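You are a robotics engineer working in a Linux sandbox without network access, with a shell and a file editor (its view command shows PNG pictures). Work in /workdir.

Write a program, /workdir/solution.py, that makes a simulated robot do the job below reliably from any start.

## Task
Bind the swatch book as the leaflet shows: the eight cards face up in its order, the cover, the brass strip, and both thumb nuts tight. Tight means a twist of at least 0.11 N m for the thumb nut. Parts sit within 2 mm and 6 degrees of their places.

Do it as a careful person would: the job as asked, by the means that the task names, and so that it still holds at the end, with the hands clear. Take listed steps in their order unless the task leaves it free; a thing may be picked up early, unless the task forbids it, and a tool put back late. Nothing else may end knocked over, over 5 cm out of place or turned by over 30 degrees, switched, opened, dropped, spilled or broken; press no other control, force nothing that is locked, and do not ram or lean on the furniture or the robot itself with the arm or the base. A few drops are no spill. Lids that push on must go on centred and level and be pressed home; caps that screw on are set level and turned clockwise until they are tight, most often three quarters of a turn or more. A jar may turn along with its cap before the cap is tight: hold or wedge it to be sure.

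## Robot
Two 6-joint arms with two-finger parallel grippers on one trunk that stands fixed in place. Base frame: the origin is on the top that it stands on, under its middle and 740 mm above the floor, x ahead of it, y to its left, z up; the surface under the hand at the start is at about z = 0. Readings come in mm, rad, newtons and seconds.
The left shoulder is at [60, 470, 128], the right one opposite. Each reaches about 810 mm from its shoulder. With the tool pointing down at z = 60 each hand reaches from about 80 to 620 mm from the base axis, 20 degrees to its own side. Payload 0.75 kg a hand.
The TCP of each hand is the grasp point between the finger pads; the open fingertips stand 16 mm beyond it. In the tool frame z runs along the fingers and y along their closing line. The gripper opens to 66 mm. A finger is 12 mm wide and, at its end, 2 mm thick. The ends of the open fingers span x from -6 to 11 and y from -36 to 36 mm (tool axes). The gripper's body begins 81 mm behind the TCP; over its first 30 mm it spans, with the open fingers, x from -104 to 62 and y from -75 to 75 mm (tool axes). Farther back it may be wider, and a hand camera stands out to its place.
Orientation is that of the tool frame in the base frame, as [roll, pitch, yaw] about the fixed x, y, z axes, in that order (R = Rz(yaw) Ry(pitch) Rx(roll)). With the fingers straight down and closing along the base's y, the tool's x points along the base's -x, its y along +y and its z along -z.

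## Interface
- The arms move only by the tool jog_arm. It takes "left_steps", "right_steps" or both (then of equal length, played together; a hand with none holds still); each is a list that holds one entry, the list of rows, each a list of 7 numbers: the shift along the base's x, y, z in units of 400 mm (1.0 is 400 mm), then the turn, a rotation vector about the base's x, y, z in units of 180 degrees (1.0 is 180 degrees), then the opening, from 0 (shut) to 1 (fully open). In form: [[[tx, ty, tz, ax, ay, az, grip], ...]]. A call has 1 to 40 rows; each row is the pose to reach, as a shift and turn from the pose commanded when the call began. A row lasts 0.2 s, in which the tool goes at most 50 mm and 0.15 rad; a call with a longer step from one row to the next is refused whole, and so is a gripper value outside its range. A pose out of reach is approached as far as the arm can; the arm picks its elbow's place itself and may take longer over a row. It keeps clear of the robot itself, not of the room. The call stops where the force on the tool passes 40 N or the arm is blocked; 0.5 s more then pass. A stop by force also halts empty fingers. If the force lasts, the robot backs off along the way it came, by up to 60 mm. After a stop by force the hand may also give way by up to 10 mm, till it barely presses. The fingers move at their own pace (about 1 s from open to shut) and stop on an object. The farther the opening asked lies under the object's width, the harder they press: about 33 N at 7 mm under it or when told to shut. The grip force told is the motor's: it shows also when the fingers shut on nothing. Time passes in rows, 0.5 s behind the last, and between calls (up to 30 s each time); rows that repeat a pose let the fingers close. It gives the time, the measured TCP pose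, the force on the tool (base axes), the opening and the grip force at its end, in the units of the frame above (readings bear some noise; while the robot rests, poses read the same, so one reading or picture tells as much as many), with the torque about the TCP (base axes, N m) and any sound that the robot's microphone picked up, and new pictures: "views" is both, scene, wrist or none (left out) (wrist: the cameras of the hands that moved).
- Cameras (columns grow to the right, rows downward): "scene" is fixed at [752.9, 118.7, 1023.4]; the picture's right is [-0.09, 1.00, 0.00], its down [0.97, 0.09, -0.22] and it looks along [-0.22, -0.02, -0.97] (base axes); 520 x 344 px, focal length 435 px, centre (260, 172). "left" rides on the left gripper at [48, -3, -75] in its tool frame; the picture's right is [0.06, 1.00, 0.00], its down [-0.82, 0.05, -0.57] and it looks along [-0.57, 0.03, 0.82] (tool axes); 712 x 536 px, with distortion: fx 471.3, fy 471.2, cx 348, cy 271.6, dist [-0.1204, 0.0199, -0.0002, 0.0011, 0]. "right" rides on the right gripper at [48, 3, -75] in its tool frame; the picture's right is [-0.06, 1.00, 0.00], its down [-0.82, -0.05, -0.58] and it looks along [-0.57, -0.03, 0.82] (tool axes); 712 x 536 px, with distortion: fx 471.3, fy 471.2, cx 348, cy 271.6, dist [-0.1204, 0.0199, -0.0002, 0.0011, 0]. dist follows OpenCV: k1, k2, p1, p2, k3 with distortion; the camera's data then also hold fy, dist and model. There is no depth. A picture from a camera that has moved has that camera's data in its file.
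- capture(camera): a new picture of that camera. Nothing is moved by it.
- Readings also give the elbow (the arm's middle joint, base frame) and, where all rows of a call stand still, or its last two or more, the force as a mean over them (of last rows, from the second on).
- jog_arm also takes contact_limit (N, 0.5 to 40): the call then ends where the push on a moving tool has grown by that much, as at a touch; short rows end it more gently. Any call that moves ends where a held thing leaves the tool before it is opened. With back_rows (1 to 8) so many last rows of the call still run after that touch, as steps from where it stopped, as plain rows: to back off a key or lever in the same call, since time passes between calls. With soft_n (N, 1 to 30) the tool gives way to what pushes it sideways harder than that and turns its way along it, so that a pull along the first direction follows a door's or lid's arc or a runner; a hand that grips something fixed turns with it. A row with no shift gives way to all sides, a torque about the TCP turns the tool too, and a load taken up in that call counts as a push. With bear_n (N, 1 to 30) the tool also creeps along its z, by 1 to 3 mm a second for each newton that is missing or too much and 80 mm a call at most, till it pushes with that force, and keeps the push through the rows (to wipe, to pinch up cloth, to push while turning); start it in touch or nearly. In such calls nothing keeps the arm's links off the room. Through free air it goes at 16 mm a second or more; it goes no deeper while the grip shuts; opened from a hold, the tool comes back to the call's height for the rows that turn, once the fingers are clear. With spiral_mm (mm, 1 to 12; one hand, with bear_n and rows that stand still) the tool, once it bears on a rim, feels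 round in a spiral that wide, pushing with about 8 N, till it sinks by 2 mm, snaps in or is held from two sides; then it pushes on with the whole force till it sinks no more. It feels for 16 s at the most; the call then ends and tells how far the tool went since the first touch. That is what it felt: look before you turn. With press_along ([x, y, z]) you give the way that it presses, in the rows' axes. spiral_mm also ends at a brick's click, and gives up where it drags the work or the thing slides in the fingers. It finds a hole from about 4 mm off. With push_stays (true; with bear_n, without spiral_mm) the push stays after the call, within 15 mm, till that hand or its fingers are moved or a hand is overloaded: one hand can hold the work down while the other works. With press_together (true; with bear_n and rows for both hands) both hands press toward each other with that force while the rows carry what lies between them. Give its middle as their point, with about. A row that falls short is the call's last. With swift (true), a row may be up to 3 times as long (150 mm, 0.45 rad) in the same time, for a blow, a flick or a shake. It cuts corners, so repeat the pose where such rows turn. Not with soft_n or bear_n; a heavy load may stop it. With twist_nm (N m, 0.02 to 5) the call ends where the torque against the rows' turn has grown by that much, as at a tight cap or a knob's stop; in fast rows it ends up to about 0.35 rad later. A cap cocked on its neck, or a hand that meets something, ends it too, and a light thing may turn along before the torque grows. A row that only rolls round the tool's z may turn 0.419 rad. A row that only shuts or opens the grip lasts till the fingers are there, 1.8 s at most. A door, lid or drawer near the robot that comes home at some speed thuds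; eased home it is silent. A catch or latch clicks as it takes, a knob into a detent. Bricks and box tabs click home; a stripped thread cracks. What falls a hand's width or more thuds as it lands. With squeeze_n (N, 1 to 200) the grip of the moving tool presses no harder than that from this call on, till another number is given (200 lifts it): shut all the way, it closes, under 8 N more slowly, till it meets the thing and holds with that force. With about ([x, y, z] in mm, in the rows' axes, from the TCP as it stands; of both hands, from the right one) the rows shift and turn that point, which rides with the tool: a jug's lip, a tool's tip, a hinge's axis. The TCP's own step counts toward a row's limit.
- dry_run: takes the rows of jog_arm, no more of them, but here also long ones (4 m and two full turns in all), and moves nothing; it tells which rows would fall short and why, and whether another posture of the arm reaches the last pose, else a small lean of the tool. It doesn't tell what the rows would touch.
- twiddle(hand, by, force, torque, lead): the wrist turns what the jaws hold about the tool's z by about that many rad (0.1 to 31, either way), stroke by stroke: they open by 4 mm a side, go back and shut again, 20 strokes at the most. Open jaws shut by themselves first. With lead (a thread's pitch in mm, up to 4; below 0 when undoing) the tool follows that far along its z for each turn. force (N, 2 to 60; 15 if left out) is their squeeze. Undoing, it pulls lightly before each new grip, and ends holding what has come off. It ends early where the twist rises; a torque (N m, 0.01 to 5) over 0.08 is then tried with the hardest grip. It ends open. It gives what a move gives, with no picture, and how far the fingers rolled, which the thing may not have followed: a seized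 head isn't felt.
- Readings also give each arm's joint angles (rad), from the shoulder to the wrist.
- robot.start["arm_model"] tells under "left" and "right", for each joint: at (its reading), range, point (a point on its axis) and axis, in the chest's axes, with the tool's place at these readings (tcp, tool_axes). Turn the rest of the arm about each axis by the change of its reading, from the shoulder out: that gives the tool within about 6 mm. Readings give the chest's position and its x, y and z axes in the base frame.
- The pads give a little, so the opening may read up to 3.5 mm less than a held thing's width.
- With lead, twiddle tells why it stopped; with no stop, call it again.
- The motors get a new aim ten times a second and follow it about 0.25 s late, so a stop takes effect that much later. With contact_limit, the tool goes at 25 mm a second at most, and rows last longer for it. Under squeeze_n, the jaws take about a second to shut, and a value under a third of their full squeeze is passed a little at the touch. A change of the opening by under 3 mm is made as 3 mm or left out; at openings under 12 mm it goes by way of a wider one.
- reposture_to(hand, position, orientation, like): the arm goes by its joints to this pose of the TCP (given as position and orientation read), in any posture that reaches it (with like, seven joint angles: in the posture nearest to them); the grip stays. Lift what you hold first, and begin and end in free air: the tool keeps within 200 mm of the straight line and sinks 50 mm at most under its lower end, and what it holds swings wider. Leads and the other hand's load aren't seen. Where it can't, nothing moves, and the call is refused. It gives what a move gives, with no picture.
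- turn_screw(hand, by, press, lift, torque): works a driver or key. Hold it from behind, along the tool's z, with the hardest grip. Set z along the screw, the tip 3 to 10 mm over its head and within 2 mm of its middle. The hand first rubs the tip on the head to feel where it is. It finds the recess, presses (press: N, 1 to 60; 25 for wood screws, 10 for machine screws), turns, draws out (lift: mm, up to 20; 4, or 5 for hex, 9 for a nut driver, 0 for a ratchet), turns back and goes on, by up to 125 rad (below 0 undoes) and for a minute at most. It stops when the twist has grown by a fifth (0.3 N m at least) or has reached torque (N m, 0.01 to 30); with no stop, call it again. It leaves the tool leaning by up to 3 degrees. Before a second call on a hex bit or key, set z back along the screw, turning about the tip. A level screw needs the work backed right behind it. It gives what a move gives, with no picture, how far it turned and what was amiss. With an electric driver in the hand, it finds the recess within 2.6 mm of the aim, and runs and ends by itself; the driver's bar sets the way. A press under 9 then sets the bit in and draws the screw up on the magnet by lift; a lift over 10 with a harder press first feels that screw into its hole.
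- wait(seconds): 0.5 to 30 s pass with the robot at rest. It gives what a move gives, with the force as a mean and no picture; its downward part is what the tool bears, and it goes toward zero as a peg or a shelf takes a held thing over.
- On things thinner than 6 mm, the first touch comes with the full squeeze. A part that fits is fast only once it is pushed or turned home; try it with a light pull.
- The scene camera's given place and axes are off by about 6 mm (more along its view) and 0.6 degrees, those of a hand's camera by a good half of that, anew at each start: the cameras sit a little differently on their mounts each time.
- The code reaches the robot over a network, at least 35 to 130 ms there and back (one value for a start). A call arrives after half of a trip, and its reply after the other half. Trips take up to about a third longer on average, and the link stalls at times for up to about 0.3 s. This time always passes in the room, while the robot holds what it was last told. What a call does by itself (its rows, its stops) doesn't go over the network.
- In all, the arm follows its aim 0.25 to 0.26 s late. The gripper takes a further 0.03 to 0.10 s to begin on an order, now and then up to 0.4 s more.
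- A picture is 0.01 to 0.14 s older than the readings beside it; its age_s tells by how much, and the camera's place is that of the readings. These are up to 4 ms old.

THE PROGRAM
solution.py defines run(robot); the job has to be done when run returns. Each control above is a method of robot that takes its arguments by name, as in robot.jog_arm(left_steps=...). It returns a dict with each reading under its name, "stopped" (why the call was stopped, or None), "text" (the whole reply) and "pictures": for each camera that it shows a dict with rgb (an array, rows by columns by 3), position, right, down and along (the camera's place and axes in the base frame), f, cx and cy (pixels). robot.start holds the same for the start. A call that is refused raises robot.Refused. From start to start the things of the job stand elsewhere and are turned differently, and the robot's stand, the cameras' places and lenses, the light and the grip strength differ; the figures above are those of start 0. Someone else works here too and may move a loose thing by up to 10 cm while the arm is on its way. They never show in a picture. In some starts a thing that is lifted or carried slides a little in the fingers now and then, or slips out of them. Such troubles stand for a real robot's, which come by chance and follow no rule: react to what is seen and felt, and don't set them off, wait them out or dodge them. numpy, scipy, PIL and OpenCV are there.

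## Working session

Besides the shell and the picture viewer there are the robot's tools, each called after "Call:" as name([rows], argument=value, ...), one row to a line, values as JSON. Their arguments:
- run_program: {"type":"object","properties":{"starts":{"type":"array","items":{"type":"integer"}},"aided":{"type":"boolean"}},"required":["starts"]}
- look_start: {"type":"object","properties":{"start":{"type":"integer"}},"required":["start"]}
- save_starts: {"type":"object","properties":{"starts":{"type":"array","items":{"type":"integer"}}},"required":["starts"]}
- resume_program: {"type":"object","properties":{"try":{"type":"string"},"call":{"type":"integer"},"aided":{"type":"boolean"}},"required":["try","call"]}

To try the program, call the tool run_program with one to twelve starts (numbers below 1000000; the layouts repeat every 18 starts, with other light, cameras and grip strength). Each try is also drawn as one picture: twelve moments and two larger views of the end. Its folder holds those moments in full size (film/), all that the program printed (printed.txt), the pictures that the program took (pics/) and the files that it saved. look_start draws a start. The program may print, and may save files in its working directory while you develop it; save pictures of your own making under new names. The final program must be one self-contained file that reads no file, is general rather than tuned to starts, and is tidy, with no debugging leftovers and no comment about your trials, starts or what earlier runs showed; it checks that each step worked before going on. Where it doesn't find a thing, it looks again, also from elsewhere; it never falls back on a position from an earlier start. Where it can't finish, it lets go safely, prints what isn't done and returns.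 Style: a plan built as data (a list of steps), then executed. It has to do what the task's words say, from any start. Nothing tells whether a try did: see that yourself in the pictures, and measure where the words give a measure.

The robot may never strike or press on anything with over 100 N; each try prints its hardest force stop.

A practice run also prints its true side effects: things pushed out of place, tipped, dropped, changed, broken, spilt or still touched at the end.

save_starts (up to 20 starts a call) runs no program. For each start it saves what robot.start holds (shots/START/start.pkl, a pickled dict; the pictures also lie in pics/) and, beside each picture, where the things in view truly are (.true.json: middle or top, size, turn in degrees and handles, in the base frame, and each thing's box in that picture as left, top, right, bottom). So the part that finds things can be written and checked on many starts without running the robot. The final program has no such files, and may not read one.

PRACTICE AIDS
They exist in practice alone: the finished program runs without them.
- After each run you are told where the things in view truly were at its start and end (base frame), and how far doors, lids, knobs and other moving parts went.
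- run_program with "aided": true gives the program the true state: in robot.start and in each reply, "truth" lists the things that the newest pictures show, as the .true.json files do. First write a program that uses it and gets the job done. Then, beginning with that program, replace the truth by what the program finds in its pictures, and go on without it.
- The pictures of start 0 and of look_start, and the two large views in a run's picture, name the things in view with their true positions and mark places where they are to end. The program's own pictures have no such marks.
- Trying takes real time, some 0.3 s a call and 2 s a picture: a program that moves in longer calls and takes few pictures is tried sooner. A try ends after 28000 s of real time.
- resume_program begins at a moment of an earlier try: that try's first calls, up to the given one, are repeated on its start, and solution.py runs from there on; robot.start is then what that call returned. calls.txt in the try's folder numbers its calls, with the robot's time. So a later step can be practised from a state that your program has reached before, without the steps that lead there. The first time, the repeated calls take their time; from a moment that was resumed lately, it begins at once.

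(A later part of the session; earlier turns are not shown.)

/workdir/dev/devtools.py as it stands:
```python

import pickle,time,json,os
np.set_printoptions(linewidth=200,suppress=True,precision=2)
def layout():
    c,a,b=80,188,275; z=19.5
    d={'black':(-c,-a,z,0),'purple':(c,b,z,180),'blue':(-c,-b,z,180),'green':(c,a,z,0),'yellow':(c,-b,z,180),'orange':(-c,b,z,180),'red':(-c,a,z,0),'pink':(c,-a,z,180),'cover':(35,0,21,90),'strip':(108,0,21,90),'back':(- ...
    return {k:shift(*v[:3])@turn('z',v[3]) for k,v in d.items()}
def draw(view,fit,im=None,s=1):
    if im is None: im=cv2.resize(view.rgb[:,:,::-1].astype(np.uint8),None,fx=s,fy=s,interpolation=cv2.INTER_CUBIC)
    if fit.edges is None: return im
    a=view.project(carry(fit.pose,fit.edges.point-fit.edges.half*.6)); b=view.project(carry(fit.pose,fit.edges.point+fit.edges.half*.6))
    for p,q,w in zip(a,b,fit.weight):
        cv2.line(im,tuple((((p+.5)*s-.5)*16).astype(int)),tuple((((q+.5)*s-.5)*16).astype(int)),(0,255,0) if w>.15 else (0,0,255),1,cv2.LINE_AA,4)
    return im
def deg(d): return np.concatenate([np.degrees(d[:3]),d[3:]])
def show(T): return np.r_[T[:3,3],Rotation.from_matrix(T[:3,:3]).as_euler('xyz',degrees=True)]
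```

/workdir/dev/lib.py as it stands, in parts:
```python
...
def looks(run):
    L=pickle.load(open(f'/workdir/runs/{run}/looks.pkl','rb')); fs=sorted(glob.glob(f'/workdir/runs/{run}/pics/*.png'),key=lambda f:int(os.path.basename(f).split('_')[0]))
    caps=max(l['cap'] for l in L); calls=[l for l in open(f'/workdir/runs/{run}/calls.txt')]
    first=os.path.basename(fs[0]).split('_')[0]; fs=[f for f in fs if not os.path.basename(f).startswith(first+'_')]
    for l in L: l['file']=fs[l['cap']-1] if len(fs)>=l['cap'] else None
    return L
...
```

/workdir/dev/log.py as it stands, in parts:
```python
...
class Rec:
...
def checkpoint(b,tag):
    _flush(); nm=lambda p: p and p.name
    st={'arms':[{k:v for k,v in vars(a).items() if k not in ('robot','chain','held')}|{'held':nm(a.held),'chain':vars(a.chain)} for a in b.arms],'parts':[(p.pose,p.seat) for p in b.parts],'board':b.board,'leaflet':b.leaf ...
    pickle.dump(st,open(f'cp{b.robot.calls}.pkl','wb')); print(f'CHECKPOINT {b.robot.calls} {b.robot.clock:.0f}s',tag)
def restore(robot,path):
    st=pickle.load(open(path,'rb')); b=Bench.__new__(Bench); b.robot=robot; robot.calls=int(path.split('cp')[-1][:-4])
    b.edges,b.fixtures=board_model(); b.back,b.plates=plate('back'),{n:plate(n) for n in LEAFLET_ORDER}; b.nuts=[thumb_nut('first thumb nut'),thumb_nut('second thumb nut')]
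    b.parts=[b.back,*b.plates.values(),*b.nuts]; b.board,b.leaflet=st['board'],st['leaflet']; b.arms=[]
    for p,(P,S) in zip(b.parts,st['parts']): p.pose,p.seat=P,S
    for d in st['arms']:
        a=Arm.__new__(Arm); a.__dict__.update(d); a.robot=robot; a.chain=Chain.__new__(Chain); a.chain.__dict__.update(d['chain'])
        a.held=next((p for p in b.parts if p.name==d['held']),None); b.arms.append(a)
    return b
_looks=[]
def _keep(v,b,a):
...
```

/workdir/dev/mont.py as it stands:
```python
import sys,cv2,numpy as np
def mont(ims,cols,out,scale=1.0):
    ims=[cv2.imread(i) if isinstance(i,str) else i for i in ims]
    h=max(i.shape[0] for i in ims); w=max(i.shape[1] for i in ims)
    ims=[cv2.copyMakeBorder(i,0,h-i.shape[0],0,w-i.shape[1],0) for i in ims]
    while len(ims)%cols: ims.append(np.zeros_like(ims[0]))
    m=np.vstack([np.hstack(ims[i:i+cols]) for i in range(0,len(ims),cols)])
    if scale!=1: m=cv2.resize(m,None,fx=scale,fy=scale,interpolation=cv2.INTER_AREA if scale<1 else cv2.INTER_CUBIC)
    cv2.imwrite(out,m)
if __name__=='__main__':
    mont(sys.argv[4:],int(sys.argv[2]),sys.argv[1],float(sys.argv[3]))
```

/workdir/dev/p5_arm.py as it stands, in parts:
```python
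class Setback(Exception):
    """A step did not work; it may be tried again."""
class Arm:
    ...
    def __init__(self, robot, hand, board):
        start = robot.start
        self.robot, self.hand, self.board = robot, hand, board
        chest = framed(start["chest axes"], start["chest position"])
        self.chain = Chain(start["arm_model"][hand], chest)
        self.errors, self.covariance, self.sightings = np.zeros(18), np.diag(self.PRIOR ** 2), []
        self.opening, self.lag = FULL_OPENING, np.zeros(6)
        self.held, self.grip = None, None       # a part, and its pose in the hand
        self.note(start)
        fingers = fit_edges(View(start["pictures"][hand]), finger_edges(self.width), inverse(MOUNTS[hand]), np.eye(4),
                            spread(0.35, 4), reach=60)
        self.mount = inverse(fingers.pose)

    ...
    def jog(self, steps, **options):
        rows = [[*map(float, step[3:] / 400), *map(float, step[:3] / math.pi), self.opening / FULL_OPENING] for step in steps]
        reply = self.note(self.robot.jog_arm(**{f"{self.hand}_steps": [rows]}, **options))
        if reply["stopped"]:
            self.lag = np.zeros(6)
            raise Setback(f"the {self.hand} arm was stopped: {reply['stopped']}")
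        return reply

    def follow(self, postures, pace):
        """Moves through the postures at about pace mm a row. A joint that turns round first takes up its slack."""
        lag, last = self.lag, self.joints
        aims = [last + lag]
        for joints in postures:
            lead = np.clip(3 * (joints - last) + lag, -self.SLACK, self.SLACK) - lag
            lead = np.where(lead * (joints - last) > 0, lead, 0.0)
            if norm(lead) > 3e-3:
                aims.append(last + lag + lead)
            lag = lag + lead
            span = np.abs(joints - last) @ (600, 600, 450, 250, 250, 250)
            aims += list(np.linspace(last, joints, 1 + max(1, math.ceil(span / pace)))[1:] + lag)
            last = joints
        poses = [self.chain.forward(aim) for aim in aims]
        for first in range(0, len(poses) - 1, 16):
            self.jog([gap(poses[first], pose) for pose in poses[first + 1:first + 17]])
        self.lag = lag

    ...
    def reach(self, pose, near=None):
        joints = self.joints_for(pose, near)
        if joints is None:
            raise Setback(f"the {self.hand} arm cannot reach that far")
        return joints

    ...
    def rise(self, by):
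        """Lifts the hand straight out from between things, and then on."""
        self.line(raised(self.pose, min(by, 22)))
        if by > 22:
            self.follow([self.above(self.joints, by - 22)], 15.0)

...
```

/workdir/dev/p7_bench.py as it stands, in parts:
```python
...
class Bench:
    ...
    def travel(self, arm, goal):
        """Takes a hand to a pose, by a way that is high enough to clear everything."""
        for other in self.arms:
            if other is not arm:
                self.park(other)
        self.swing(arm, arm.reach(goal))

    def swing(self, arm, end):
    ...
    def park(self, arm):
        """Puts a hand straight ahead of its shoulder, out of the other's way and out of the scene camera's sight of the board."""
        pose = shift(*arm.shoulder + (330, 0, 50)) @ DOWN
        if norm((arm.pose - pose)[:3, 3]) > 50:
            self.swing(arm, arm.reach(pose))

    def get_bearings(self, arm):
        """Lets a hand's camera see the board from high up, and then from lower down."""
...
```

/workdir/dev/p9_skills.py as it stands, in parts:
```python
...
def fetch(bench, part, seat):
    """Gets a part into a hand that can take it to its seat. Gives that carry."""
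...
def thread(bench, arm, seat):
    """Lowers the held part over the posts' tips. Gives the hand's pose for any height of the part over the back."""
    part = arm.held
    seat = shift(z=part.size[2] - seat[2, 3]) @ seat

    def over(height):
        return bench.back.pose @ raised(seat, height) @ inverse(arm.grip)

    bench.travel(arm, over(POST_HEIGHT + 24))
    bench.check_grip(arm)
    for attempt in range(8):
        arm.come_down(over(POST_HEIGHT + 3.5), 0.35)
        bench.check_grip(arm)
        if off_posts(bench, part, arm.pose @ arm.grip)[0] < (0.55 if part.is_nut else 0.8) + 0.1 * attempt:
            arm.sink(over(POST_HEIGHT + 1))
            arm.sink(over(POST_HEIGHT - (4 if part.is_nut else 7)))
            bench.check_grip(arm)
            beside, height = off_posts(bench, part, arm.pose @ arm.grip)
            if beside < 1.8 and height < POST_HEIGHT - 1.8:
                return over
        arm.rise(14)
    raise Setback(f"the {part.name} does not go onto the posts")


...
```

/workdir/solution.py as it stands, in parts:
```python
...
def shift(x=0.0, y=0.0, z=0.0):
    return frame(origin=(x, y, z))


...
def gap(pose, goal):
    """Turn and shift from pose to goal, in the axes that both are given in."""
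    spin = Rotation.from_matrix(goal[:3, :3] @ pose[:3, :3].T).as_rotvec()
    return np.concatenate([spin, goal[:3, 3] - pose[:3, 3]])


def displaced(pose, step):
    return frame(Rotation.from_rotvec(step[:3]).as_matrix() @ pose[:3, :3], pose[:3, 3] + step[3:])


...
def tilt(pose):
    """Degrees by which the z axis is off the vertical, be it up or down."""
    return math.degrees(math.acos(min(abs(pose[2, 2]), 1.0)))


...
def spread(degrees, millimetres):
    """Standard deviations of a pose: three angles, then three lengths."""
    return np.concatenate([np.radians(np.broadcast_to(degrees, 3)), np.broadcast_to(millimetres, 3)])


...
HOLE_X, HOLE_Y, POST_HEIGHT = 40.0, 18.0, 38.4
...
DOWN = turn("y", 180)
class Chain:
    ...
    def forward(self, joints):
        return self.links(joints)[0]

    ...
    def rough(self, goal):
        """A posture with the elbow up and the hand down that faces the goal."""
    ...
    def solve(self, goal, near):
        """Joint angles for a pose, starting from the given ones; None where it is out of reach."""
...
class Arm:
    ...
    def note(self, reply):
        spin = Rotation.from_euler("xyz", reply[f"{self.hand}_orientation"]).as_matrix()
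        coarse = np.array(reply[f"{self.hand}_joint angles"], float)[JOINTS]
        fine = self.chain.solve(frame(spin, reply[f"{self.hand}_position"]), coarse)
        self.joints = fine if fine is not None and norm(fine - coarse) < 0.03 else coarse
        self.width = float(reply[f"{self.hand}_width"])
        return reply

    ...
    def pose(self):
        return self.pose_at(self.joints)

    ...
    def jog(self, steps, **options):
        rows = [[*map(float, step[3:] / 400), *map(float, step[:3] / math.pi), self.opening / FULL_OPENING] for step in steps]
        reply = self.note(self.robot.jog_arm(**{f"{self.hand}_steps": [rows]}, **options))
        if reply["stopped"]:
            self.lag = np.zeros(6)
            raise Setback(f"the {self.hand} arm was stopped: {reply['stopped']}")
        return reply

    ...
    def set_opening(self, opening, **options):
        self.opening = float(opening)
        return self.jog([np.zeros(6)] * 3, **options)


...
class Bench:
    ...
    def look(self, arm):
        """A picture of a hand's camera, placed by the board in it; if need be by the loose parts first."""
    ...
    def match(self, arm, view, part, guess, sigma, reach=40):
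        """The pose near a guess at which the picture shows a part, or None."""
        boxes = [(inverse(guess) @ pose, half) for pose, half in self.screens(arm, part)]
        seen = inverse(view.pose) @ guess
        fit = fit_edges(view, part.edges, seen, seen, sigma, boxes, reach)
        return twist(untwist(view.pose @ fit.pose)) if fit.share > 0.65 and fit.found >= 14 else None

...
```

View /workdir/runs/019_start0/film.png

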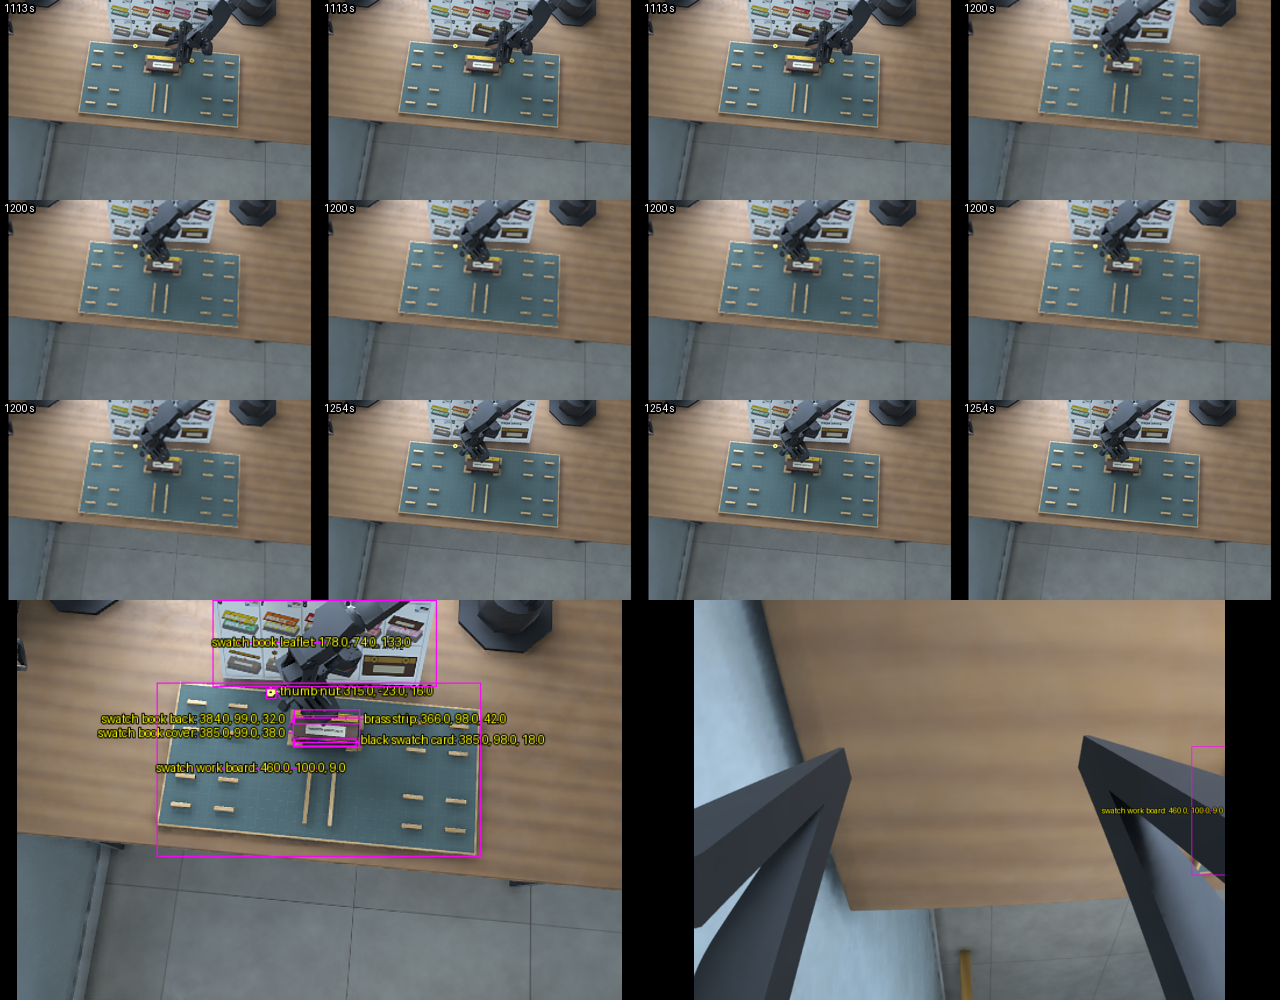

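```bash
cd /workdir; ls runs/019_start0/film runs/019_start0/pics; tail -12 runs/019_start0/calls.txt; cd runs/019_start0; python3 /workdir/dev/mont.py /tmp/m.png 2 0.8 o007.jpg o008.jpg o009.jpg o010.jpg
```

```text
runs/019_start0/film:
00_1113s.png
01_1113s.png
02_1113s.png
03_1200s.png
04_1200s.png
05_1200s.png
06_1200s.png
07_1200s.png
08_1200s.png
09_1254s.png
10_1254s.png
11_1254s.png

runs/019_start0/pics:
704_left.json
704_left.png
708_left.json
708_left.png
714_left.json
714_left.png
721_left.json
721_left.png
724_left.json
724_left.png
734_left.json
734_left.png
738_left.json
738_left.png
739_left.json
739_left.png
742_left.json
742_left.png
744_left.json
744_left.png
746_left.json
746_left.png
676 1159.2 s capture
677 1160.3 s jog_arm
678 1161.7 s jog_arm
679 1162.4 s jog_arm
680 1162.5 s capture
681 1162.8 s capture
682 1200.0 s twiddle
683 1200.1 s capture
684 1223.1 s twiddle
685 1223.2 s capture
686 1254.4 s twiddle
687 1254.5 s capture
```

View /tmp/m.png

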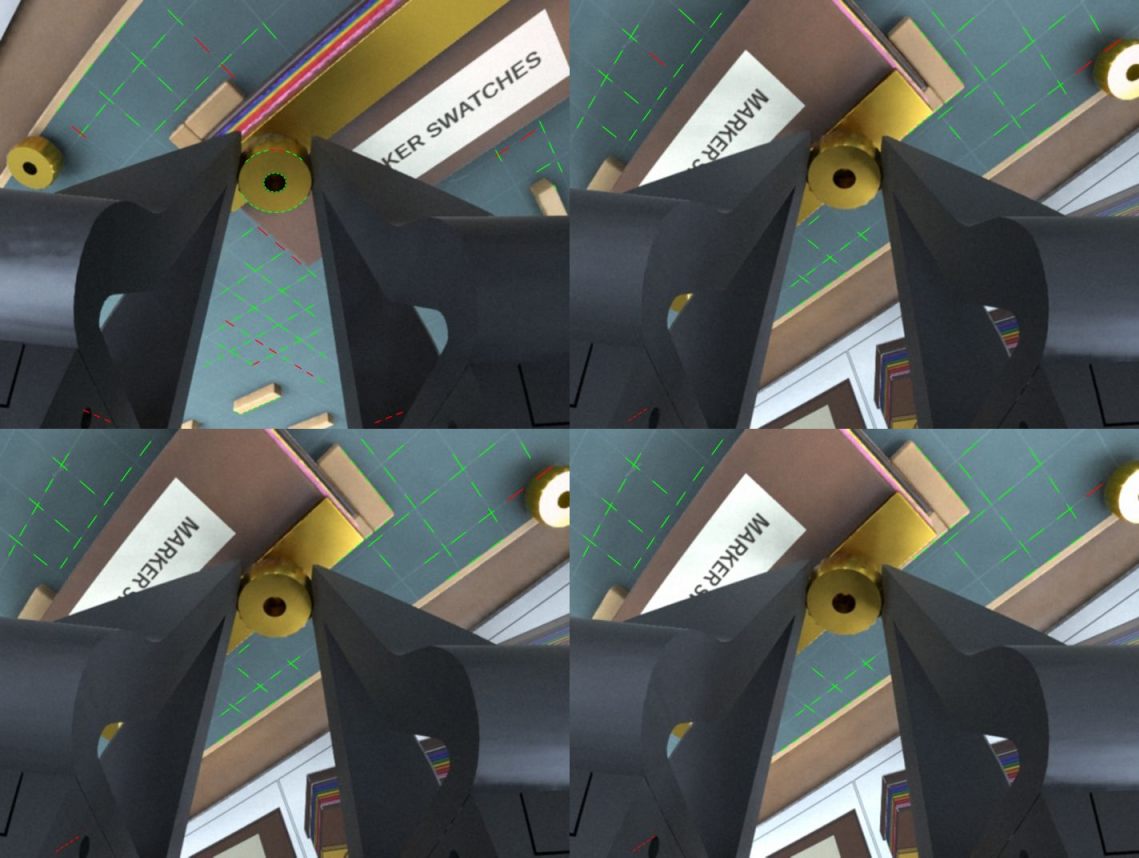

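```bash
cd /workdir/dev; cat > x9.py <<'E'

def run(robot):
    robot=Rec(robot); b=restore(robot,'/workdir/runs/019_start0/cp681.pkl'); arm,R=b.arms
    def tr(): print('   truth',[(t['centre'],t['yaw'],t['tilt']) for t in robot.truth if 'nut' in t['name'] or 'back' in t['name']][1:])
    try:
        nut=b.nuts[0]
        arm.set_opening(30,squeeze_n=200); arm.held=None; nut.pose=arm.pose@arm.grip; b.look(arm); tr()
        for kw in (dict(by=2.0),dict(by=4.0,force=15),dict(by=4.0,force=15,lead=1.0),dict(by=4.0,force=15,lead=1.0,torque=.2)):
            r=robot.twiddle(hand='left',**kw); arm.note(r); print(kw,r['clock'],r['left_force'],r['left_wrist_torque'],arm.width,arm.joints); print(show(arm.pose)); b.look(arm); tr()
    finally: checkpoint(b,'end')
E
cat p[1-9]*.py devtools.py log.py x9.py > ../solution.py
```

```text
(no output)
```

Call:
resume_program(try="019_start0", call=681, aided=true)

```text
start 0: the program ran to its end; ended at 1359 s after 10 calls; force stops 0; side effects: swatch strip is still touched; swatch nut is still touched; picture: runs/020_start0/film.png
truly, at the start (base frame, mm): black swatch card middle [380.0, -88.0, 18.0], turned 0.0 degrees; purple swatch card middle [540.0, 375.0, 18.0], turned 180.0 degrees; blue swatch card middle [380.0, -175.0, 18.0], turned 180.0 degrees; green swatch card middle [540.0, 288.0, 18.0], turned 0.0 degrees; yellow swatch card middle [540.0, -175.0, 18.0], turned 180.0 degrees; orange swatch card middle [380.0, 375.0, 18.0], turned 180.0 degrees; red swatch card middle [380.0, 288.0, 18.0], turned 0.0 degrees; pink swatch card middle [540.0, -88.0, 18.0], turned 180.0 degrees; swatch book cover middle [495.0, 100.0, 19.0], turned 90.0 degrees; brass strip middle [568.0, 100.0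, 19.0], turned 90.0 degrees; thumb nut middle [315.0, -23.0, 16.0], turned -88.0 degrees; thumb nut middle [356.0, 217.0, 16.0], turned 23.0 degrees; swatch book leaflet middle [178.0, 74.0, 133.0], turned 93.0 degrees; swatch book back middle [385.0, 100.0, 32.0], turned 90.0 degrees; swatch work board middle [460.0, 100.0, 9.0], turned 90.0 degrees
truly, at the end (base frame, mm): black swatch card middle [386.0, 98.0, 18.0], turned 90.0 degrees; yellow swatch card middle [385.0, 98.0, 28.0], turned 90.0 degrees; orange swatch card middle [385.0, 99.0, 30.0], turned 90.0 degrees; pink swatch card middle [386.0, 99.0, 35.0], turned 91.0 degrees; swatch book cover middle [386.0, 99.0, 38.0], turned 91.0 degrees; brass strip middle [368.0, 99.0, 42.0], turned 91.0 degrees; thumb nut middle [315.0, -23.0, 16.0], turned -88.0 degrees; thumb nut middle [368.0, 59.0, 56.0], turned -42.0 degrees; swatch book back middle [386.0, 99.0, 32.0], turned 90.0 degrees; swatch work board middle [460.0, 100.0, 9.0], turned 90.0 degrees; swatch book leaflet middle [178.0, 74.0, 133.0], turned 93.0 degrees
  o1 register r24 101 0.83 d [ 0.01  0.01  0.04  0.12  0.07 -0.05]
   truth [([366.0, 59.0, 56.0], 24.0, 0), ([384.0, 99.0, 32.0], 90.0, 0)]
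  STOP twiddle the arm has no room for the strokes
  TEXT twiddle ['fingers rolled: 1.868', 'strokes: 6', 'stopped: the arm has no room for the strokes']
{'by': 2.0} 1213.3 [3.4, -3.2, 0.0] [0.0, 0.18, 0.03] 19.3 [ 0.94  0.64  1.16 -0.07  1.39 -3.06]
[ -93.39  -40.59   65.5  -177.8    -0.19  -47.84]
  o2 register r24 69 0.92 d [-0.14 -0.25  0.05 -0.36 -0.25  0.83]
   truth [([366.0, 61.0, 56.0], -77.0, 1), ([384.0, 101.0, 32.0], 90.0, 1)]
  STOP twiddle the arm has no room for the strokes
  TEXT twiddle ['fingers rolled: 0.052', 'strokes: 3', 'stopped: the arm has no room for the strokes']
{'by': 4.0, 'force': 15} 1236.7 [-4.5, 6.7, -0.1] [-0.19, -0.1, 0.05] 19.3 [ 0.94  0.64  1.17 -0.07  1.39 -3.06]
[ -93.32  -42.11   66.73 -177.55   -0.75  -47.84]
  o3 register r24 70 0.91 d [-0.07 -0.   -0.05  0.62  0.04 -0.43]
   truth [([366.0, 60.0, 56.0], -78.0, 1), ([384.0, 100.0, 32.0], 90.0, 1)]
  STOP twiddle the arm has no room for the strokes
  TEXT twiddle ['fingers rolled: 0.052', 'strokes: 3', 'stopped: the arm has no room for the strokes']
{'by': 4.0, 'force': 15, 'lead': 1.0} 1291.1 [0.3, 0.0, 4.7] [0.14, -0.15, -0.29] 35.3 [ 0.95  0.64  1.2  -0.1   1.36 -2.93]
[ -95.98  -40.22   55.17 -176.18   -0.91  -42.  ]
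  o4 register r24 65 0.89 d [-0.05 -0.05 -0.08 -0.1  -0.   -0.38]
   truth [([367.0, 59.0, 56.0], -77.0, 0), ([385.0, 99.0, 32.0], 91.0, 0)]
  STOP twiddle the grip shut on nothing
  TEXT twiddle ['fingers rolled: 0.017', 'strokes: 1', 'stopped: the grip shut on nothing']
{'by': 4.0, 'force': 15, 'lead': 1.0, 'torque': 0.2} 1359.2 [1.3, -2.1, 5.2] [0.21, 0.21, -0.01] 17.6 [ 0.97  0.63  1.2  -0.12  1.4  -2.87]
[-101.24  -34.46   59.61 -174.24    0.23  -39.07]
  o5 register r24 50 0.98 d [-0.03 -0.03 -0.01  0.34 -0.19 -0.4 ]
   truth [([368.0, 59.0, 56.0], -43.0, 0), ([386.0, 99.0, 32.0], 90.0, 0)]
CHECKPOINT 691 1359s end
```

```bash
cd /workdir/dev; cat > x9.py <<'E'

def roll(arm,angle,drop=0.0,step=0.145,**o):
    axis=arm.chain.forward(arm.joints+arm.lag)[:3,2]; n=math.ceil(abs(angle)/step)
    rows=[[0,0,-drop*(i+1)/n/400,*map(float,axis*angle*(i+1)/n/math.pi),arm.opening/66] for i in range(n)]
    r=arm.note(arm.robot.jog_arm(left_steps=[rows],**o)); return r
def run(robot):
    robot=Rec(robot); b=restore(robot,'/workdir/runs/019_start0/cp681.pkl'); arm,R=b.arms
    def tr(): return [(t['centre'],t['yaw'],t['tilt']) for t in robot.truth if 'nut' in t['name'] and t['centre'][2]>30]
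    def pr(r): print('  ',r['left_force'],r['left_wrist_torque'],arm.width,(arm.joints*1000).round(),show(arm.pose)[:5])
    try:
        nut=b.nuts[0]; nut.pose=arm.pose@arm.grip; arm.held=None
        for k in range(4):
            arm.set_opening(32)
            while arm.joints[5]<2.5: r=roll(arm,-min(2.9,2.7-arm.joints[5])); pr(r)
            v=b.look(arm); p=b.match(arm,v,nut,nut.pose,spread(1,(2,2,2)),30); print('nut',p is not None and show(p),tr())
            arm.set_opening(0,squeeze_n=12)
            for j in range(2): r=roll(arm,2.7,0.4); pr(r)
            checkpoint(b,'s')
    finally: checkpoint(b,'end')
E
cat p[1-9]*.py devtools.py log.py x9.py > ../solution.py
```

```text
(no output)
```

Call:
resume_program(try="019_start0", call=681, aided=true)

```text
start 0: the program ran to its end; ended at 1231 s after 28 calls; force stops 0; side effects: none; picture: runs/021_start0/film.png
truly, at the start (base frame, mm): black swatch card middle [380.0, -88.0, 18.0], turned 0.0 degrees; purple swatch card middle [540.0, 375.0, 18.0], turned 180.0 degrees; blue swatch card middle [380.0, -175.0, 18.0], turned 180.0 degrees; green swatch card middle [540.0, 288.0, 18.0], turned 0.0 degrees; yellow swatch card middle [540.0, -175.0, 18.0], turned 180.0 degrees; orange swatch card middle [380.0, 375.0, 18.0], turned 180.0 degrees; red swatch card middle [380.0, 288.0, 18.0], turned 0.0 degrees; pink swatch card middle [540.0, -88.0, 18.0], turned 180.0 degrees; swatch book cover middle [495.0, 100.0, 19.0], turned 90.0 degrees; brass strip middle [568.0, 100.0, 19.0], turned 90.0 degrees; thumb nut middle [315.0, -23.0, 16.0], turned -88.0 degrees; thumb nut middle [356.0, 217.0, 16.0], turned 23.0 degrees; swatch book leaflet middle [178.0, 74.0, 133.0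], turned 93.0 degrees; swatch book back middle [385.0, 100.0, 32.0], turned 90.0 degrees; swatch work board middle [460.0, 100.0, 9.0], turned 90.0 degrees
truly, at the end (base frame, mm): black swatch card middle [391.0, 143.0, 22.0], turned 82.0 degrees; purple swatch card middle [390.0, 145.0, 24.0], turned 83.0 degrees; blue swatch card middle [390.0, 145.0, 26.0], turned 83.0 degrees; green swatch card middle [390.0, 145.0, 29.0], turned 83.0 degrees; yellow swatch card middle [390.0, 145.0, 31.0], turned 82.0 degrees; orange swatch card middle [390.0, 145.0, 34.0], turned 82.0 degrees; red swatch card middle [391.0, 145.0, 36.0], turned 83.0 degrees; pink swatch card middle [392.0, 145.0, 38.0], turned 83.0 degrees; swatch book cover middle [391.0, 145.0, 42.0], turned 82.0 degrees; brass strip middle [373.0, 148.0, 46.0], turned 82.0 degrees; thumb nut middle [319.0, 25.0, 16.0], turned -90.0 degrees; thumb nut middle [368.0, 108.0, 61.0], turned 83.0 degrees; swatch book back middle [391.0, 144.0, 36.0], turned 83.0 degrees; swatch work board middle [470.0, 141.0, 9.0], turned 87.0 degrees; swatch book leaflet middle [178.0, 74.0, 133.0], turned 93.0 degrees
T 687 1180s s
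   [-11.5, 15.4, -2.3] [-0.1, -0.04, -0.1] 31.9 [ 948.  851.  816.  -66. 1774.  195.] [-99.25 -40.37  60.55 175.04 -12.83]
   [-15.0, 13.0, -1.0] [-0.19, -0.13, -0.32] 31.4 [ 997.  933.  673.  -88. 1888. 2687.] [-114.88  -55.17   60.04  176.21   16.84]
  o2 register r24 136 0.86 d [ 0.13  0.    0.22 -4.   -4.15  0.44]
  o2 match first  r30 1 0.11 d [-0.01  0.02 -0.   -0.58  0.09  0.17]
nut False [([371.0, 67.0, 57.0], 61.0, 1)]
[692 1193s] grip 0.0 0.1
   [-5.9, 3.5, 3.5] [-0.04, 0.07, 0.13] 0.0 [ 968. 1008.  533.  -98. 2013.    3.] [-103.28  -43.72   61.42  175.47  -20.  ]
   [-6.1, 1.9, 7.4] [0.02, 0.11, 0.1] 0.0 [  972.  1128.   303.   -89.  2178. -2561.] [-107.85  -45.76   63.22 -163.2    17.17]
CHECKPOINT 694 1202s s
   [-0.4, -6.9, -3.5] [-0.21, -0.08, -0.25] 32.2 [  994.  1160.   303.  -135.  2170. -1002.] [-110.99  -46.68   46.66 -162.15  -18.43]
   [-3.8, 1.7, -2.3] [-0.25, -0.15, -0.19] 31.1 [ 998. 1160.  304. -183. 2186.  483.] [-108.31  -40.66   49.66  159.32  -17.37]
   [-5.4, 8.1, -0.7] [-0.22, 0.0, -0.13] 31.9 [ 994. 1142.  352. -231. 2180. 1934.] [-102.96  -31.44   49.12  158.97   20.77]
   [-5.9, 8.3, -0.6] [-0.17, -0.11, -0.16] 31.9 [1006. 1149.  333. -262. 2189. 2687.] [-103.38  -33.35   51.18 -178.24   29.83]
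  o3 register r24 7 0.06 d [-0.23  0.26 -0.32 -0.77  1.16  0.42]
  o3 register r80 74 0.38 d [ 2.4  -2.29  3.96 -1.09 -4.78  9.68]
  o3 match first  r30 15 0.38 d [-0.17  0.21  0.   -1.32 -2.   -3.71]
nut False [([369.0, 108.0, 61.0], 83.0, 3)]
[701 1217s] grip 0.0 7.5
   [-4.0, 3.8, -1.1] [-0.09, -0.24, 0.06] 0.0 [1003. 1140.  363. -244. 2185. 2145.] [-105.6   -31.32   49.19  163.58   25.73]
   [-5.1, 8.1, -2.7] [-0.14, -0.13, 0.0] 0.0 [ 995. 1136.  383. -220. 2182. 1583.] [-106.99  -28.83   46.04  151.87   11.99]
CHECKPOINT 703 1220s s
   [-7.0, 8.0, -2.2] [-0.27, 0.11, -0.28] 31.9 [1015. 1136.  377. -263. 2184. 2669.] [-108.79  -31.9    48.84 -179.32   31.27]
  o4 register r24 6 0.05 d [-0.04  0.44  0.11  0.13 -0.09  0.78]
  o4 register r80 65 0.31 d [ 3.13 -1.47  2.91 -8.61 -5.7  13.61]
  o4 match first  r30 9 0.30 d [ 0.55  0.04  0.   -1.99 -2.87 -3.23]
nut False [([368.0, 108.0, 61.0], 83.0, 3)]
[707 1228s] grip 0.0 7.4
   [3.7, -8.3, 0.0] [0.13, -0.12, 0.11] 0.0 [1008. 1128.  404. -259. 2180. 2409.] [-107.77  -27.48   46.7   170.98   30.77]
   [0.5, -1.9, -3.1] [-0.1, -0.19, 0.05] 0.0 [ 999. 1124.  420. -236. 2185. 1710.] [-109.42  -24.21   45.17  151.92   16.5 ]
CHECKPOINT 709 1231s s
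CHECKPOINT 709 1231s end
```

```bash
cd /workdir; head -22 runs/021_start0/printed.txt; head -12 runs/020_start0/printed.txt | cut -c1-200; grep -n "o7\|\[ 0.93" runs/019_start0/printed.txt | head
```

```text
   [-6.8, 11.7, -1.5] [0.03, -0.09, -0.12] 31.9 [ 946.  668. 1127.  -65. 1456. 2701.] [ -98.9   -39.21   62.72 -179.19    3.6 ]
  o1 register r24 126 0.77 d [-0.05  0.03  0.23  0.06 -0.07 -0.02]
  o1 match first  r30 43 0.98 d [-0.29 -0.15 -0.    0.37  0.02 -0.63]
nut [-93.68 -40.49  62.21   0.2   -0.1   -0.17] [([366.0, 59.0, 56.0], 24.0, 0)]
[685 1171s] grip 18.8 10.1
   [-2.1, 2.7, 0.6] [0.03, 0.02, 0.15] 19.0 [ 942.  736. 1005.  -54. 1573.   15.] [-96.97 -41.9   63.11 178.52  -6.32]
   [-9.4, 13.0, 0.1] [-0.26, -0.04, 0.14] 19.0 [  932.   785.   922.   -45.  1662. -2689.] [ -94.65  -39.45   62.51 -174.51    8.31]
CHECKPOINT 687 1180s s
   [-11.5, 15.4, -2.3] [-0.1, -0.04, -0.1] 31.9 [ 948.  851.  816.  -66. 1774.  195.] [-99.25 -40.37  60.55 175.04 -12.83]
   [-15.0, 13.0, -1.0] [-0.19, -0.13, -0.32] 31.4 [ 997.  933.  673.  -88. 1888. 2687.] [-114.88  -55.17   60.04  176.21   16.84]
  o2 register r24 136 0.86 d [ 0.13  0.    0.22 -4.   -4.15  0.44]
  o2 match first  r30 1 0.11 d [-0.01  0.02 -0.   -0.58  0.09  0.17]
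nut False [([371.0, 67.0, 57.0], 61.0, 1)]
[692 1193s] grip 0.0 0.1
   [-5.9, 3.5, 3.5] [-0.04, 0.07, 0.13] 0.0 [ 968. 1008.  533.  -98. 2013.    3.] [-103.28  -43.72   61.42  175.47  -20.  ]
   [-6.1, 1.9, 7.4] [0.02, 0.11, 0.1] 0.0 [  972.  1128.   303.   -89.  2178. -2561.] [-107.85  -45.76   63.22 -163.2    17.17]
CHECKPOINT 694 1202s s
   [-0.4, -6.9, -3.5] [-0.21, -0.08, -0.25] 32.2 [  994.  1160.   303.  -135.  2170. -1002.] [-110.99  -46.68   46.66 -162.15  -18.43]
   [-3.8, 1.7, -2.3] [-0.25, -0.15, -0.19] 31.1 [ 998. 1160.  304. -183. 2186.  483.] [-108.31  -40.66   49.66  159.32  -17.37]
   [-5.4, 8.1, -0.7] [-0.22, 0.0, -0.13] 31.9 [ 994. 1142.  352. -231. 2180. 1934.] [-102.96  -31.44   49.12  158.97   20.77]
   [-5.9, 8.3, -0.6] [-0.17, -0.11, -0.16] 31.9 [1006. 1149.  333. -262. 2189. 2687.] [-103.38  -33.35   51.18 -178.24   29.83]
  o3 register r24 7 0.06 d [-0.23  0.26 -0.32 -0.77  1.16  0.42]
  o1 register r24 101 0.83 d [ 0.01  0.01  0.04  0.12  0.07 -0.05]
   truth [([366.0, 59.0, 56.0], 24.0, 0), ([384.0, 99.0, 32.0], 90.0, 0)]
  STOP twiddle the arm has no room for the strokes
  TEXT twiddle ['fingers rolled: 1.868', 'strokes: 6', 'stopped: the arm has no room for the strokes']
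{'by': 2.0} 1213.3 [3.4, -3.2, 0.0] [0.0, 0.18, 0.03] 19.3 [ 0.94  0.64  1.16 -0.07  1.39 -3.06]
[ -93.39  -40.59   65.5  -177.8    -0.19  -47.84]
  o2 register r24 69 0.92 d [-0.14 -0.25  0.05 -0.36 -0.25  0.83]
   truth [([366.0, 61.0, 56.0], -77.0, 1), ([384.0, 101.0, 32.0], 90.0, 1)]
  STOP twiddle the arm has no room for the strokes
  TEXT twiddle ['fingers rolled: 0.052', 'strokes: 3', 'stopped: the arm has no room for the strokes']
{'by': 4.0, 'force': 15} 1236.7 [-4.5, 6.7, -0.1] [-0.19, -0.1, 0.05] 19.3 [ 0.94  0.64  1.17 -0.07  1.39 -3.06]
[ -93.32  -42.11   66.73 -177.55   -0.75  -47.84]
27:  o7 register r24 77 0.79 d [ 0.08  0.01  0.01  0.1   0.21 -0.03]
28:  o7 match first  r40 35 0.95 d [ 0.16  0.15 -0.    0.03 -0.02 -0.02]
32:[ 0.93  0.62  1.19 -0.04  1.37  0.11]
```

```bash
cd /workdir/dev; cat > x10.py <<'E'

def run(robot):
    robot=Rec(robot); b=Bench(robot); arm,R=b.arms
    def pr(t): print(t,(arm.joints*1000).round(), 'cmd-meas',((arm.chain.solve(aim,arm.joints)-arm.joints)*1000).round(1))
    print(robot.dry_run(left_steps=[[[0,0,.01,0,0,0,1]]])['text'])
    print(robot.dry_run(left_steps=[[[2,0,.01,0,0,0,1]]])['text'])
    aim=shift(390,470,220)@DOWN
    q=arm.chain.solve(aim,arm.chain.rough(aim)); like=list(map(float,np.insert(q,2,0)))
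    t=robot.clock; r=arm.note(robot.reposture_to(hand='left',position=[390,470,220],orientation=[math.pi,0,math.pi],like=like)); print(r['clock'],r['left_position'],r['left_orientation']); pr('rep')
    def go(steps):
        nonlocal aim
        r=arm.jog(steps); aim=displaced(aim,steps[-1]); return r
    def roll(a,n):
        z=aim[:3,2]; r=go([np.r_[z*a*(i+1)/n,0,0,0] for i in range(n)]); pr('roll %.1f %s %.1f'%(a,r['left_wrist_torque'],r['clock']))
    roll(2.7,7); roll(-2.7,7); roll(-2.7,7)
    try: roll(5.4,14); roll(-2.7,7)
    except Exception as e: print(e); roll(2.7,7)
    for d in ((0,0,0,60,-200,0),(0.2,0.1,0,60,-100,-40),(0,0,0,0,0,-10),(0,0,0,0,0,10),(0,0,0,100,0,0),(-0.2,-0.1,0,-200,0,0)):
        go([np.array(d)*(i+1)/10 for i in range(10)]); pr('move')
        if d[5]==-40 or d[3]==100: roll(2.7,7); roll(-2.7,7)
E
cat p[1-9]*.py devtools.py log.py x10.py > ../solution.py
```

```text
(no output)
```

Call:
run_program(starts=[0], aided=true)

```text
start 0: the program crashed; ended at 19 s after 10 calls; force stops 0; side effects: none; picture: runs/022_start0/film.png
truly, at the start (base frame, mm): black swatch card middle [380.0, -88.0, 18.0], turned 0.0 degrees; purple swatch card middle [540.0, 375.0, 18.0], turned 180.0 degrees; blue swatch card middle [380.0, -175.0, 18.0], turned 180.0 degrees; green swatch card middle [540.0, 288.0, 18.0], turned 0.0 degrees; yellow swatch card middle [540.0, -175.0, 18.0], turned 180.0 degrees; orange swatch card middle [380.0, 375.0, 18.0], turned 180.0 degrees; red swatch card middle [380.0, 288.0, 18.0], turned 0.0 degrees; pink swatch card middle [540.0, -88.0, 18.0], turned 180.0 degrees; swatch book cover middle [495.0, 100.0, 19.0], turned 90.0 degrees; brass strip middle [568.0, 100.0, 19.0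], turned 90.0 degrees; thumb nut middle [315.0, -23.0, 16.0], turned -88.0 degrees; thumb nut middle [356.0, 217.0, 16.0], turned 23.0 degrees; swatch book leaflet middle [178.0, 74.0, 133.0], turned 93.0 degrees; swatch book back middle [385.0, 100.0, 32.0], turned 90.0 degrees; swatch work board middle [460.0, 100.0, 9.0], turned 90.0 degrees
truly, at the end (base frame, mm): black swatch card middle [380.0, -88.0, 18.0], turned 0.0 degrees; purple swatch card middle [540.0, 375.0, 18.0], turned 180.0 degrees; blue swatch card middle [380.0, -175.0, 18.0], turned 180.0 degrees; green swatch card middle [540.0, 288.0, 18.0], turned 0.0 degrees; yellow swatch card middle [540.0, -175.0, 18.0], turned 180.0 degrees; orange swatch card middle [380.0, 375.0, 18.0], turned 180.0 degrees; red swatch card middle [380.0, 288.0, 18.0], turned 0.0 degrees; pink swatch card middle [540.0, -88.0, 18.0], turned 180.0 degrees; swatch book cover middle [495.0, 100.0, 19.0], turned 90.0 degrees; brass strip middle [568.0, 100.0, 19.0], turned 90.0 degrees; thumb nut middle [315.0, -23.0, 16.0], turned -88.0 degrees; thumb nut middle [356.0, 217.0, 16.0], turned 23.0 degrees; swatch book leaflet middle [178.0, 74.0, 133.0], turned 93.0 degrees; swatch work board middle [460.0, 100.0, 9.0], turned 90.0 degrees; swatch book back middle [385.0, 100.0, 32.0], turned 90.0 degrees
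every row is in reach
left hand would fall short: row 1 (row 1: joint 5 at its end (1 is at the shoulder); short by 640.0 mm and 0.0 rad; no clear posture reaches the last pose from here)
2.7 [391.5, 468.9, 213.0] [3.141, -0.026, -3.141]
rep [   3.  -74. 1708.   -0. 1535.    3.] cmd-meas [ -3.6 -23.1   2.1   0.5  -5.   -4.2]
roll 2.7 [-0.04, 0.09, 0.12] 4.7 [    2.   -82.  1716.     1.  1528. -2691.] cmd-meas [ -1.9 -16.4  -6.   -1.4  -0.2  -9.1]
roll -2.7 [0.0, -0.15, -0.11] 6.7 [   2.  -82. 1717.    0. 1529.  -12.] cmd-meas [ -1.9 -15.3  -7.2  -0.3   0.5  11.7]
roll -2.7 [0.04, -0.11, -0.13] 8.7 [   1.  -83. 1718.    2. 1527. 2687.] cmd-meas [ -0.8 -15.1  -7.4  -1.2   0.8  12.6]
roll 5.4 [0.1, -0.13, 0.1] 12.0 [    1.   -83.  1718.    -1.  1529. -2691.] cmd-meas [ -1.1 -15.   -7.3   0.4  -1.3  -9.5]
roll -2.7 [-0.01, 0.15, -0.08] 14.0 [   1.  -83. 1718.    1. 1528.  -12.] cmd-meas [ -1.  -14.3  -8.3  -1.3   1.6  11.6]
move [ 470.  278. 1256.    1. 1629.  468.] cmd-meas [  3.7  -3.2 -24.2  -0.9   6.5   5.4]
Traceback (most recent call last):
  File "solution.py", line 1418, in run
    go([np.array(d)*(i+1)/10 for i in range(10)]); pr('move')
                                                   ~~^^^^^^^^
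  File "solution.py", line 1403, in pr
    def pr(t): print(t,(arm.joints*1000).round(), 'cmd-meas',((arm.chain.solve(aim,arm.joints)-arm.joints)*1000).round(1))
                                                               ~~~~~~~~~~~~~~~~~~~~~~~~~~~~~~~^~~~~~~~~~~
TypeError: unsupported operand type(s) for -: 'NoneType' and 'float'
```

```bash
cd /workdir/dev; python3 - <<'E'
s=open('p5_arm.py').read()
s=s.replace("""        self.note(start)
        fingers""","""        self.note(start)
        self.aim = self.chain.forward(self.joints)      # the commanded pose; the hand hangs somewhat under it
        fingers""")
s=s.replace("""        if reply["stopped"]:
            self.lag = np.zeros(6)
            raise Setback(f"the {self.hand} arm was stopped: {reply['stopped']}")
        return reply
""","""        if reply["stopped"]:
            self.aim, self.lag = self.chain.forward(self.joints), np.zeros(6)
            raise Setback(f"the {self.hand} arm was stopped: {reply['stopped']}")
        self.aim = displaced(self.aim, steps[-1])
        return reply

    def settle(self):
        \"\"\"Makes sure that the commanded pose is the one on record. For free air only.\"\"\"
        self.note(self.robot.reposture_to(hand=self.hand, position=self.aim[:3, 3].tolist(),
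                                          orientation=Rotation.from_matrix(self.aim[:3, :3]).as_euler("xyz").tolist(),
                                          like=np.insert(self.joints, 2, 0.0).tolist()))

    def roll(self, angle, drop=0.0, pace=0.38):
        \"\"\"Turns the last joint alone, clockwise as the hand looks. Gives the torque that it then works against.\"\"\"
        axis, count = self.aim[:3, 2], math.ceil(abs(angle) / pace)
        reply = self.jog([np.r_[axis * angle, 0, 0, -drop] * min(1.0, (row + 1) / count) for row in range(count + 2)])
        return -float(np.dot(reply[f"{self.hand}_wrist_torque"], axis)) * np.sign(angle)
""")
s=s.replace("""        poses = [self.chain.forward(aim) for aim in aims]
        for first in range(0, len(poses) - 1, 16):
            self.jog([gap(poses[first], pose) for pose in poses[first + 1:first + 17]])
""","""        commanded = self.chain.solve(self.aim, aims[0])
        sag = np.zeros(6) if commanded is None else commanded - aims[0]
        poses = [self.chain.forward(aim + sag) for aim in aims]
        for first in range(0, len(poses) - 1, 16):
            self.jog([gap(poses[first], pose) for pose in poses[first + 1:first + 17]])
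""")
open('p5_arm.py','w').write(s)
s=open('p7_bench.py').read()
s=s.replace("""            self.swing(arm, arm.reach(pose))
""","""            self.swing(arm, arm.reach(pose))
            arm.settle()
""")
open('p7_bench.py','w').write(s)
s=open('p9_skills.py').read()
s=s.replace("""    bench.travel(arm, over(POST_HEIGHT + 24))
""","""    bench.travel(arm, over(POST_HEIGHT + 24))
    if part.is_nut:
        arm.settle()
""")
open('p9_skills.py','w').write(s)
s=open('log.py').read()
s=s.replace("b.arms.append(a)\n","b.arms.append(a)\n        if 'aim' not in d: a.aim=a.chain.forward(a.joints)\n")
open('log.py','w').write(s)
E
cat > x8.py <<'E'

def run(robot):
    robot=Rec(robot); b=restore(robot,'/workdir/runs/016_start0/cp646.pkl'); L,R=b.arms
    h=0
    for p in b.plates.values(): h+=p.size[2]; p.seat[2,3]=h; p.pose=b.back.pose@p.seat
    def tr(): return [(t['centre'],t['yaw'],t['tilt']) for t in robot.truth if 'nut' in t['name'] and t['centre'][2]>30 or 'back' in t['name']]
    def pr(t): print('   T %.2f'%t,arm.width,(arm.joints*1000).round(),((arm.chain.solve(arm.aim,arm.joints)-arm.joints)*1000).round(),show(arm.pose)[:3],'%.1f'%tilt(arm.pose))
    try:
        L.rise(30); L.settle()
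        nut=b.nuts[0]
        leg=fetch(b,nut,shift(-HOLE_X,HOLE_Y,b.stack_height+13)); arm,seat=leg.arm,inverse(b.back.pose)@leg.to
        print('grip',show(inverse(arm.grip)))
        over=thread(b,arm,seat); checkpoint(b,'threaded'); nut.pose=arm.pose@arm.grip; arm.held=None
        pr(0); pr(arm.roll(arm.joints[5]+2.7,0.4))
        for k in range(4):
            arm.set_opening(32)
            pr(arm.roll(arm.joints[5]-2.7))
            v=b.look(arm); p=b.match(arm,v,nut,nut.pose,spread(1,(2,2,2)),30); print('nut',p is not None and show(p),tr())
            if p is None or tilt(arm.pose)>2.5: break
            nut.pose=p; checkpoint(b,'s')
            arm.set_opening(0,squeeze_n=12)
            pr(arm.roll(5.4,0.7))
    finally: checkpoint(b,'end')
E
cat p[1-9]*.py devtools.py log.py x8.py > ../solution.py
```

```text
(no output)
```

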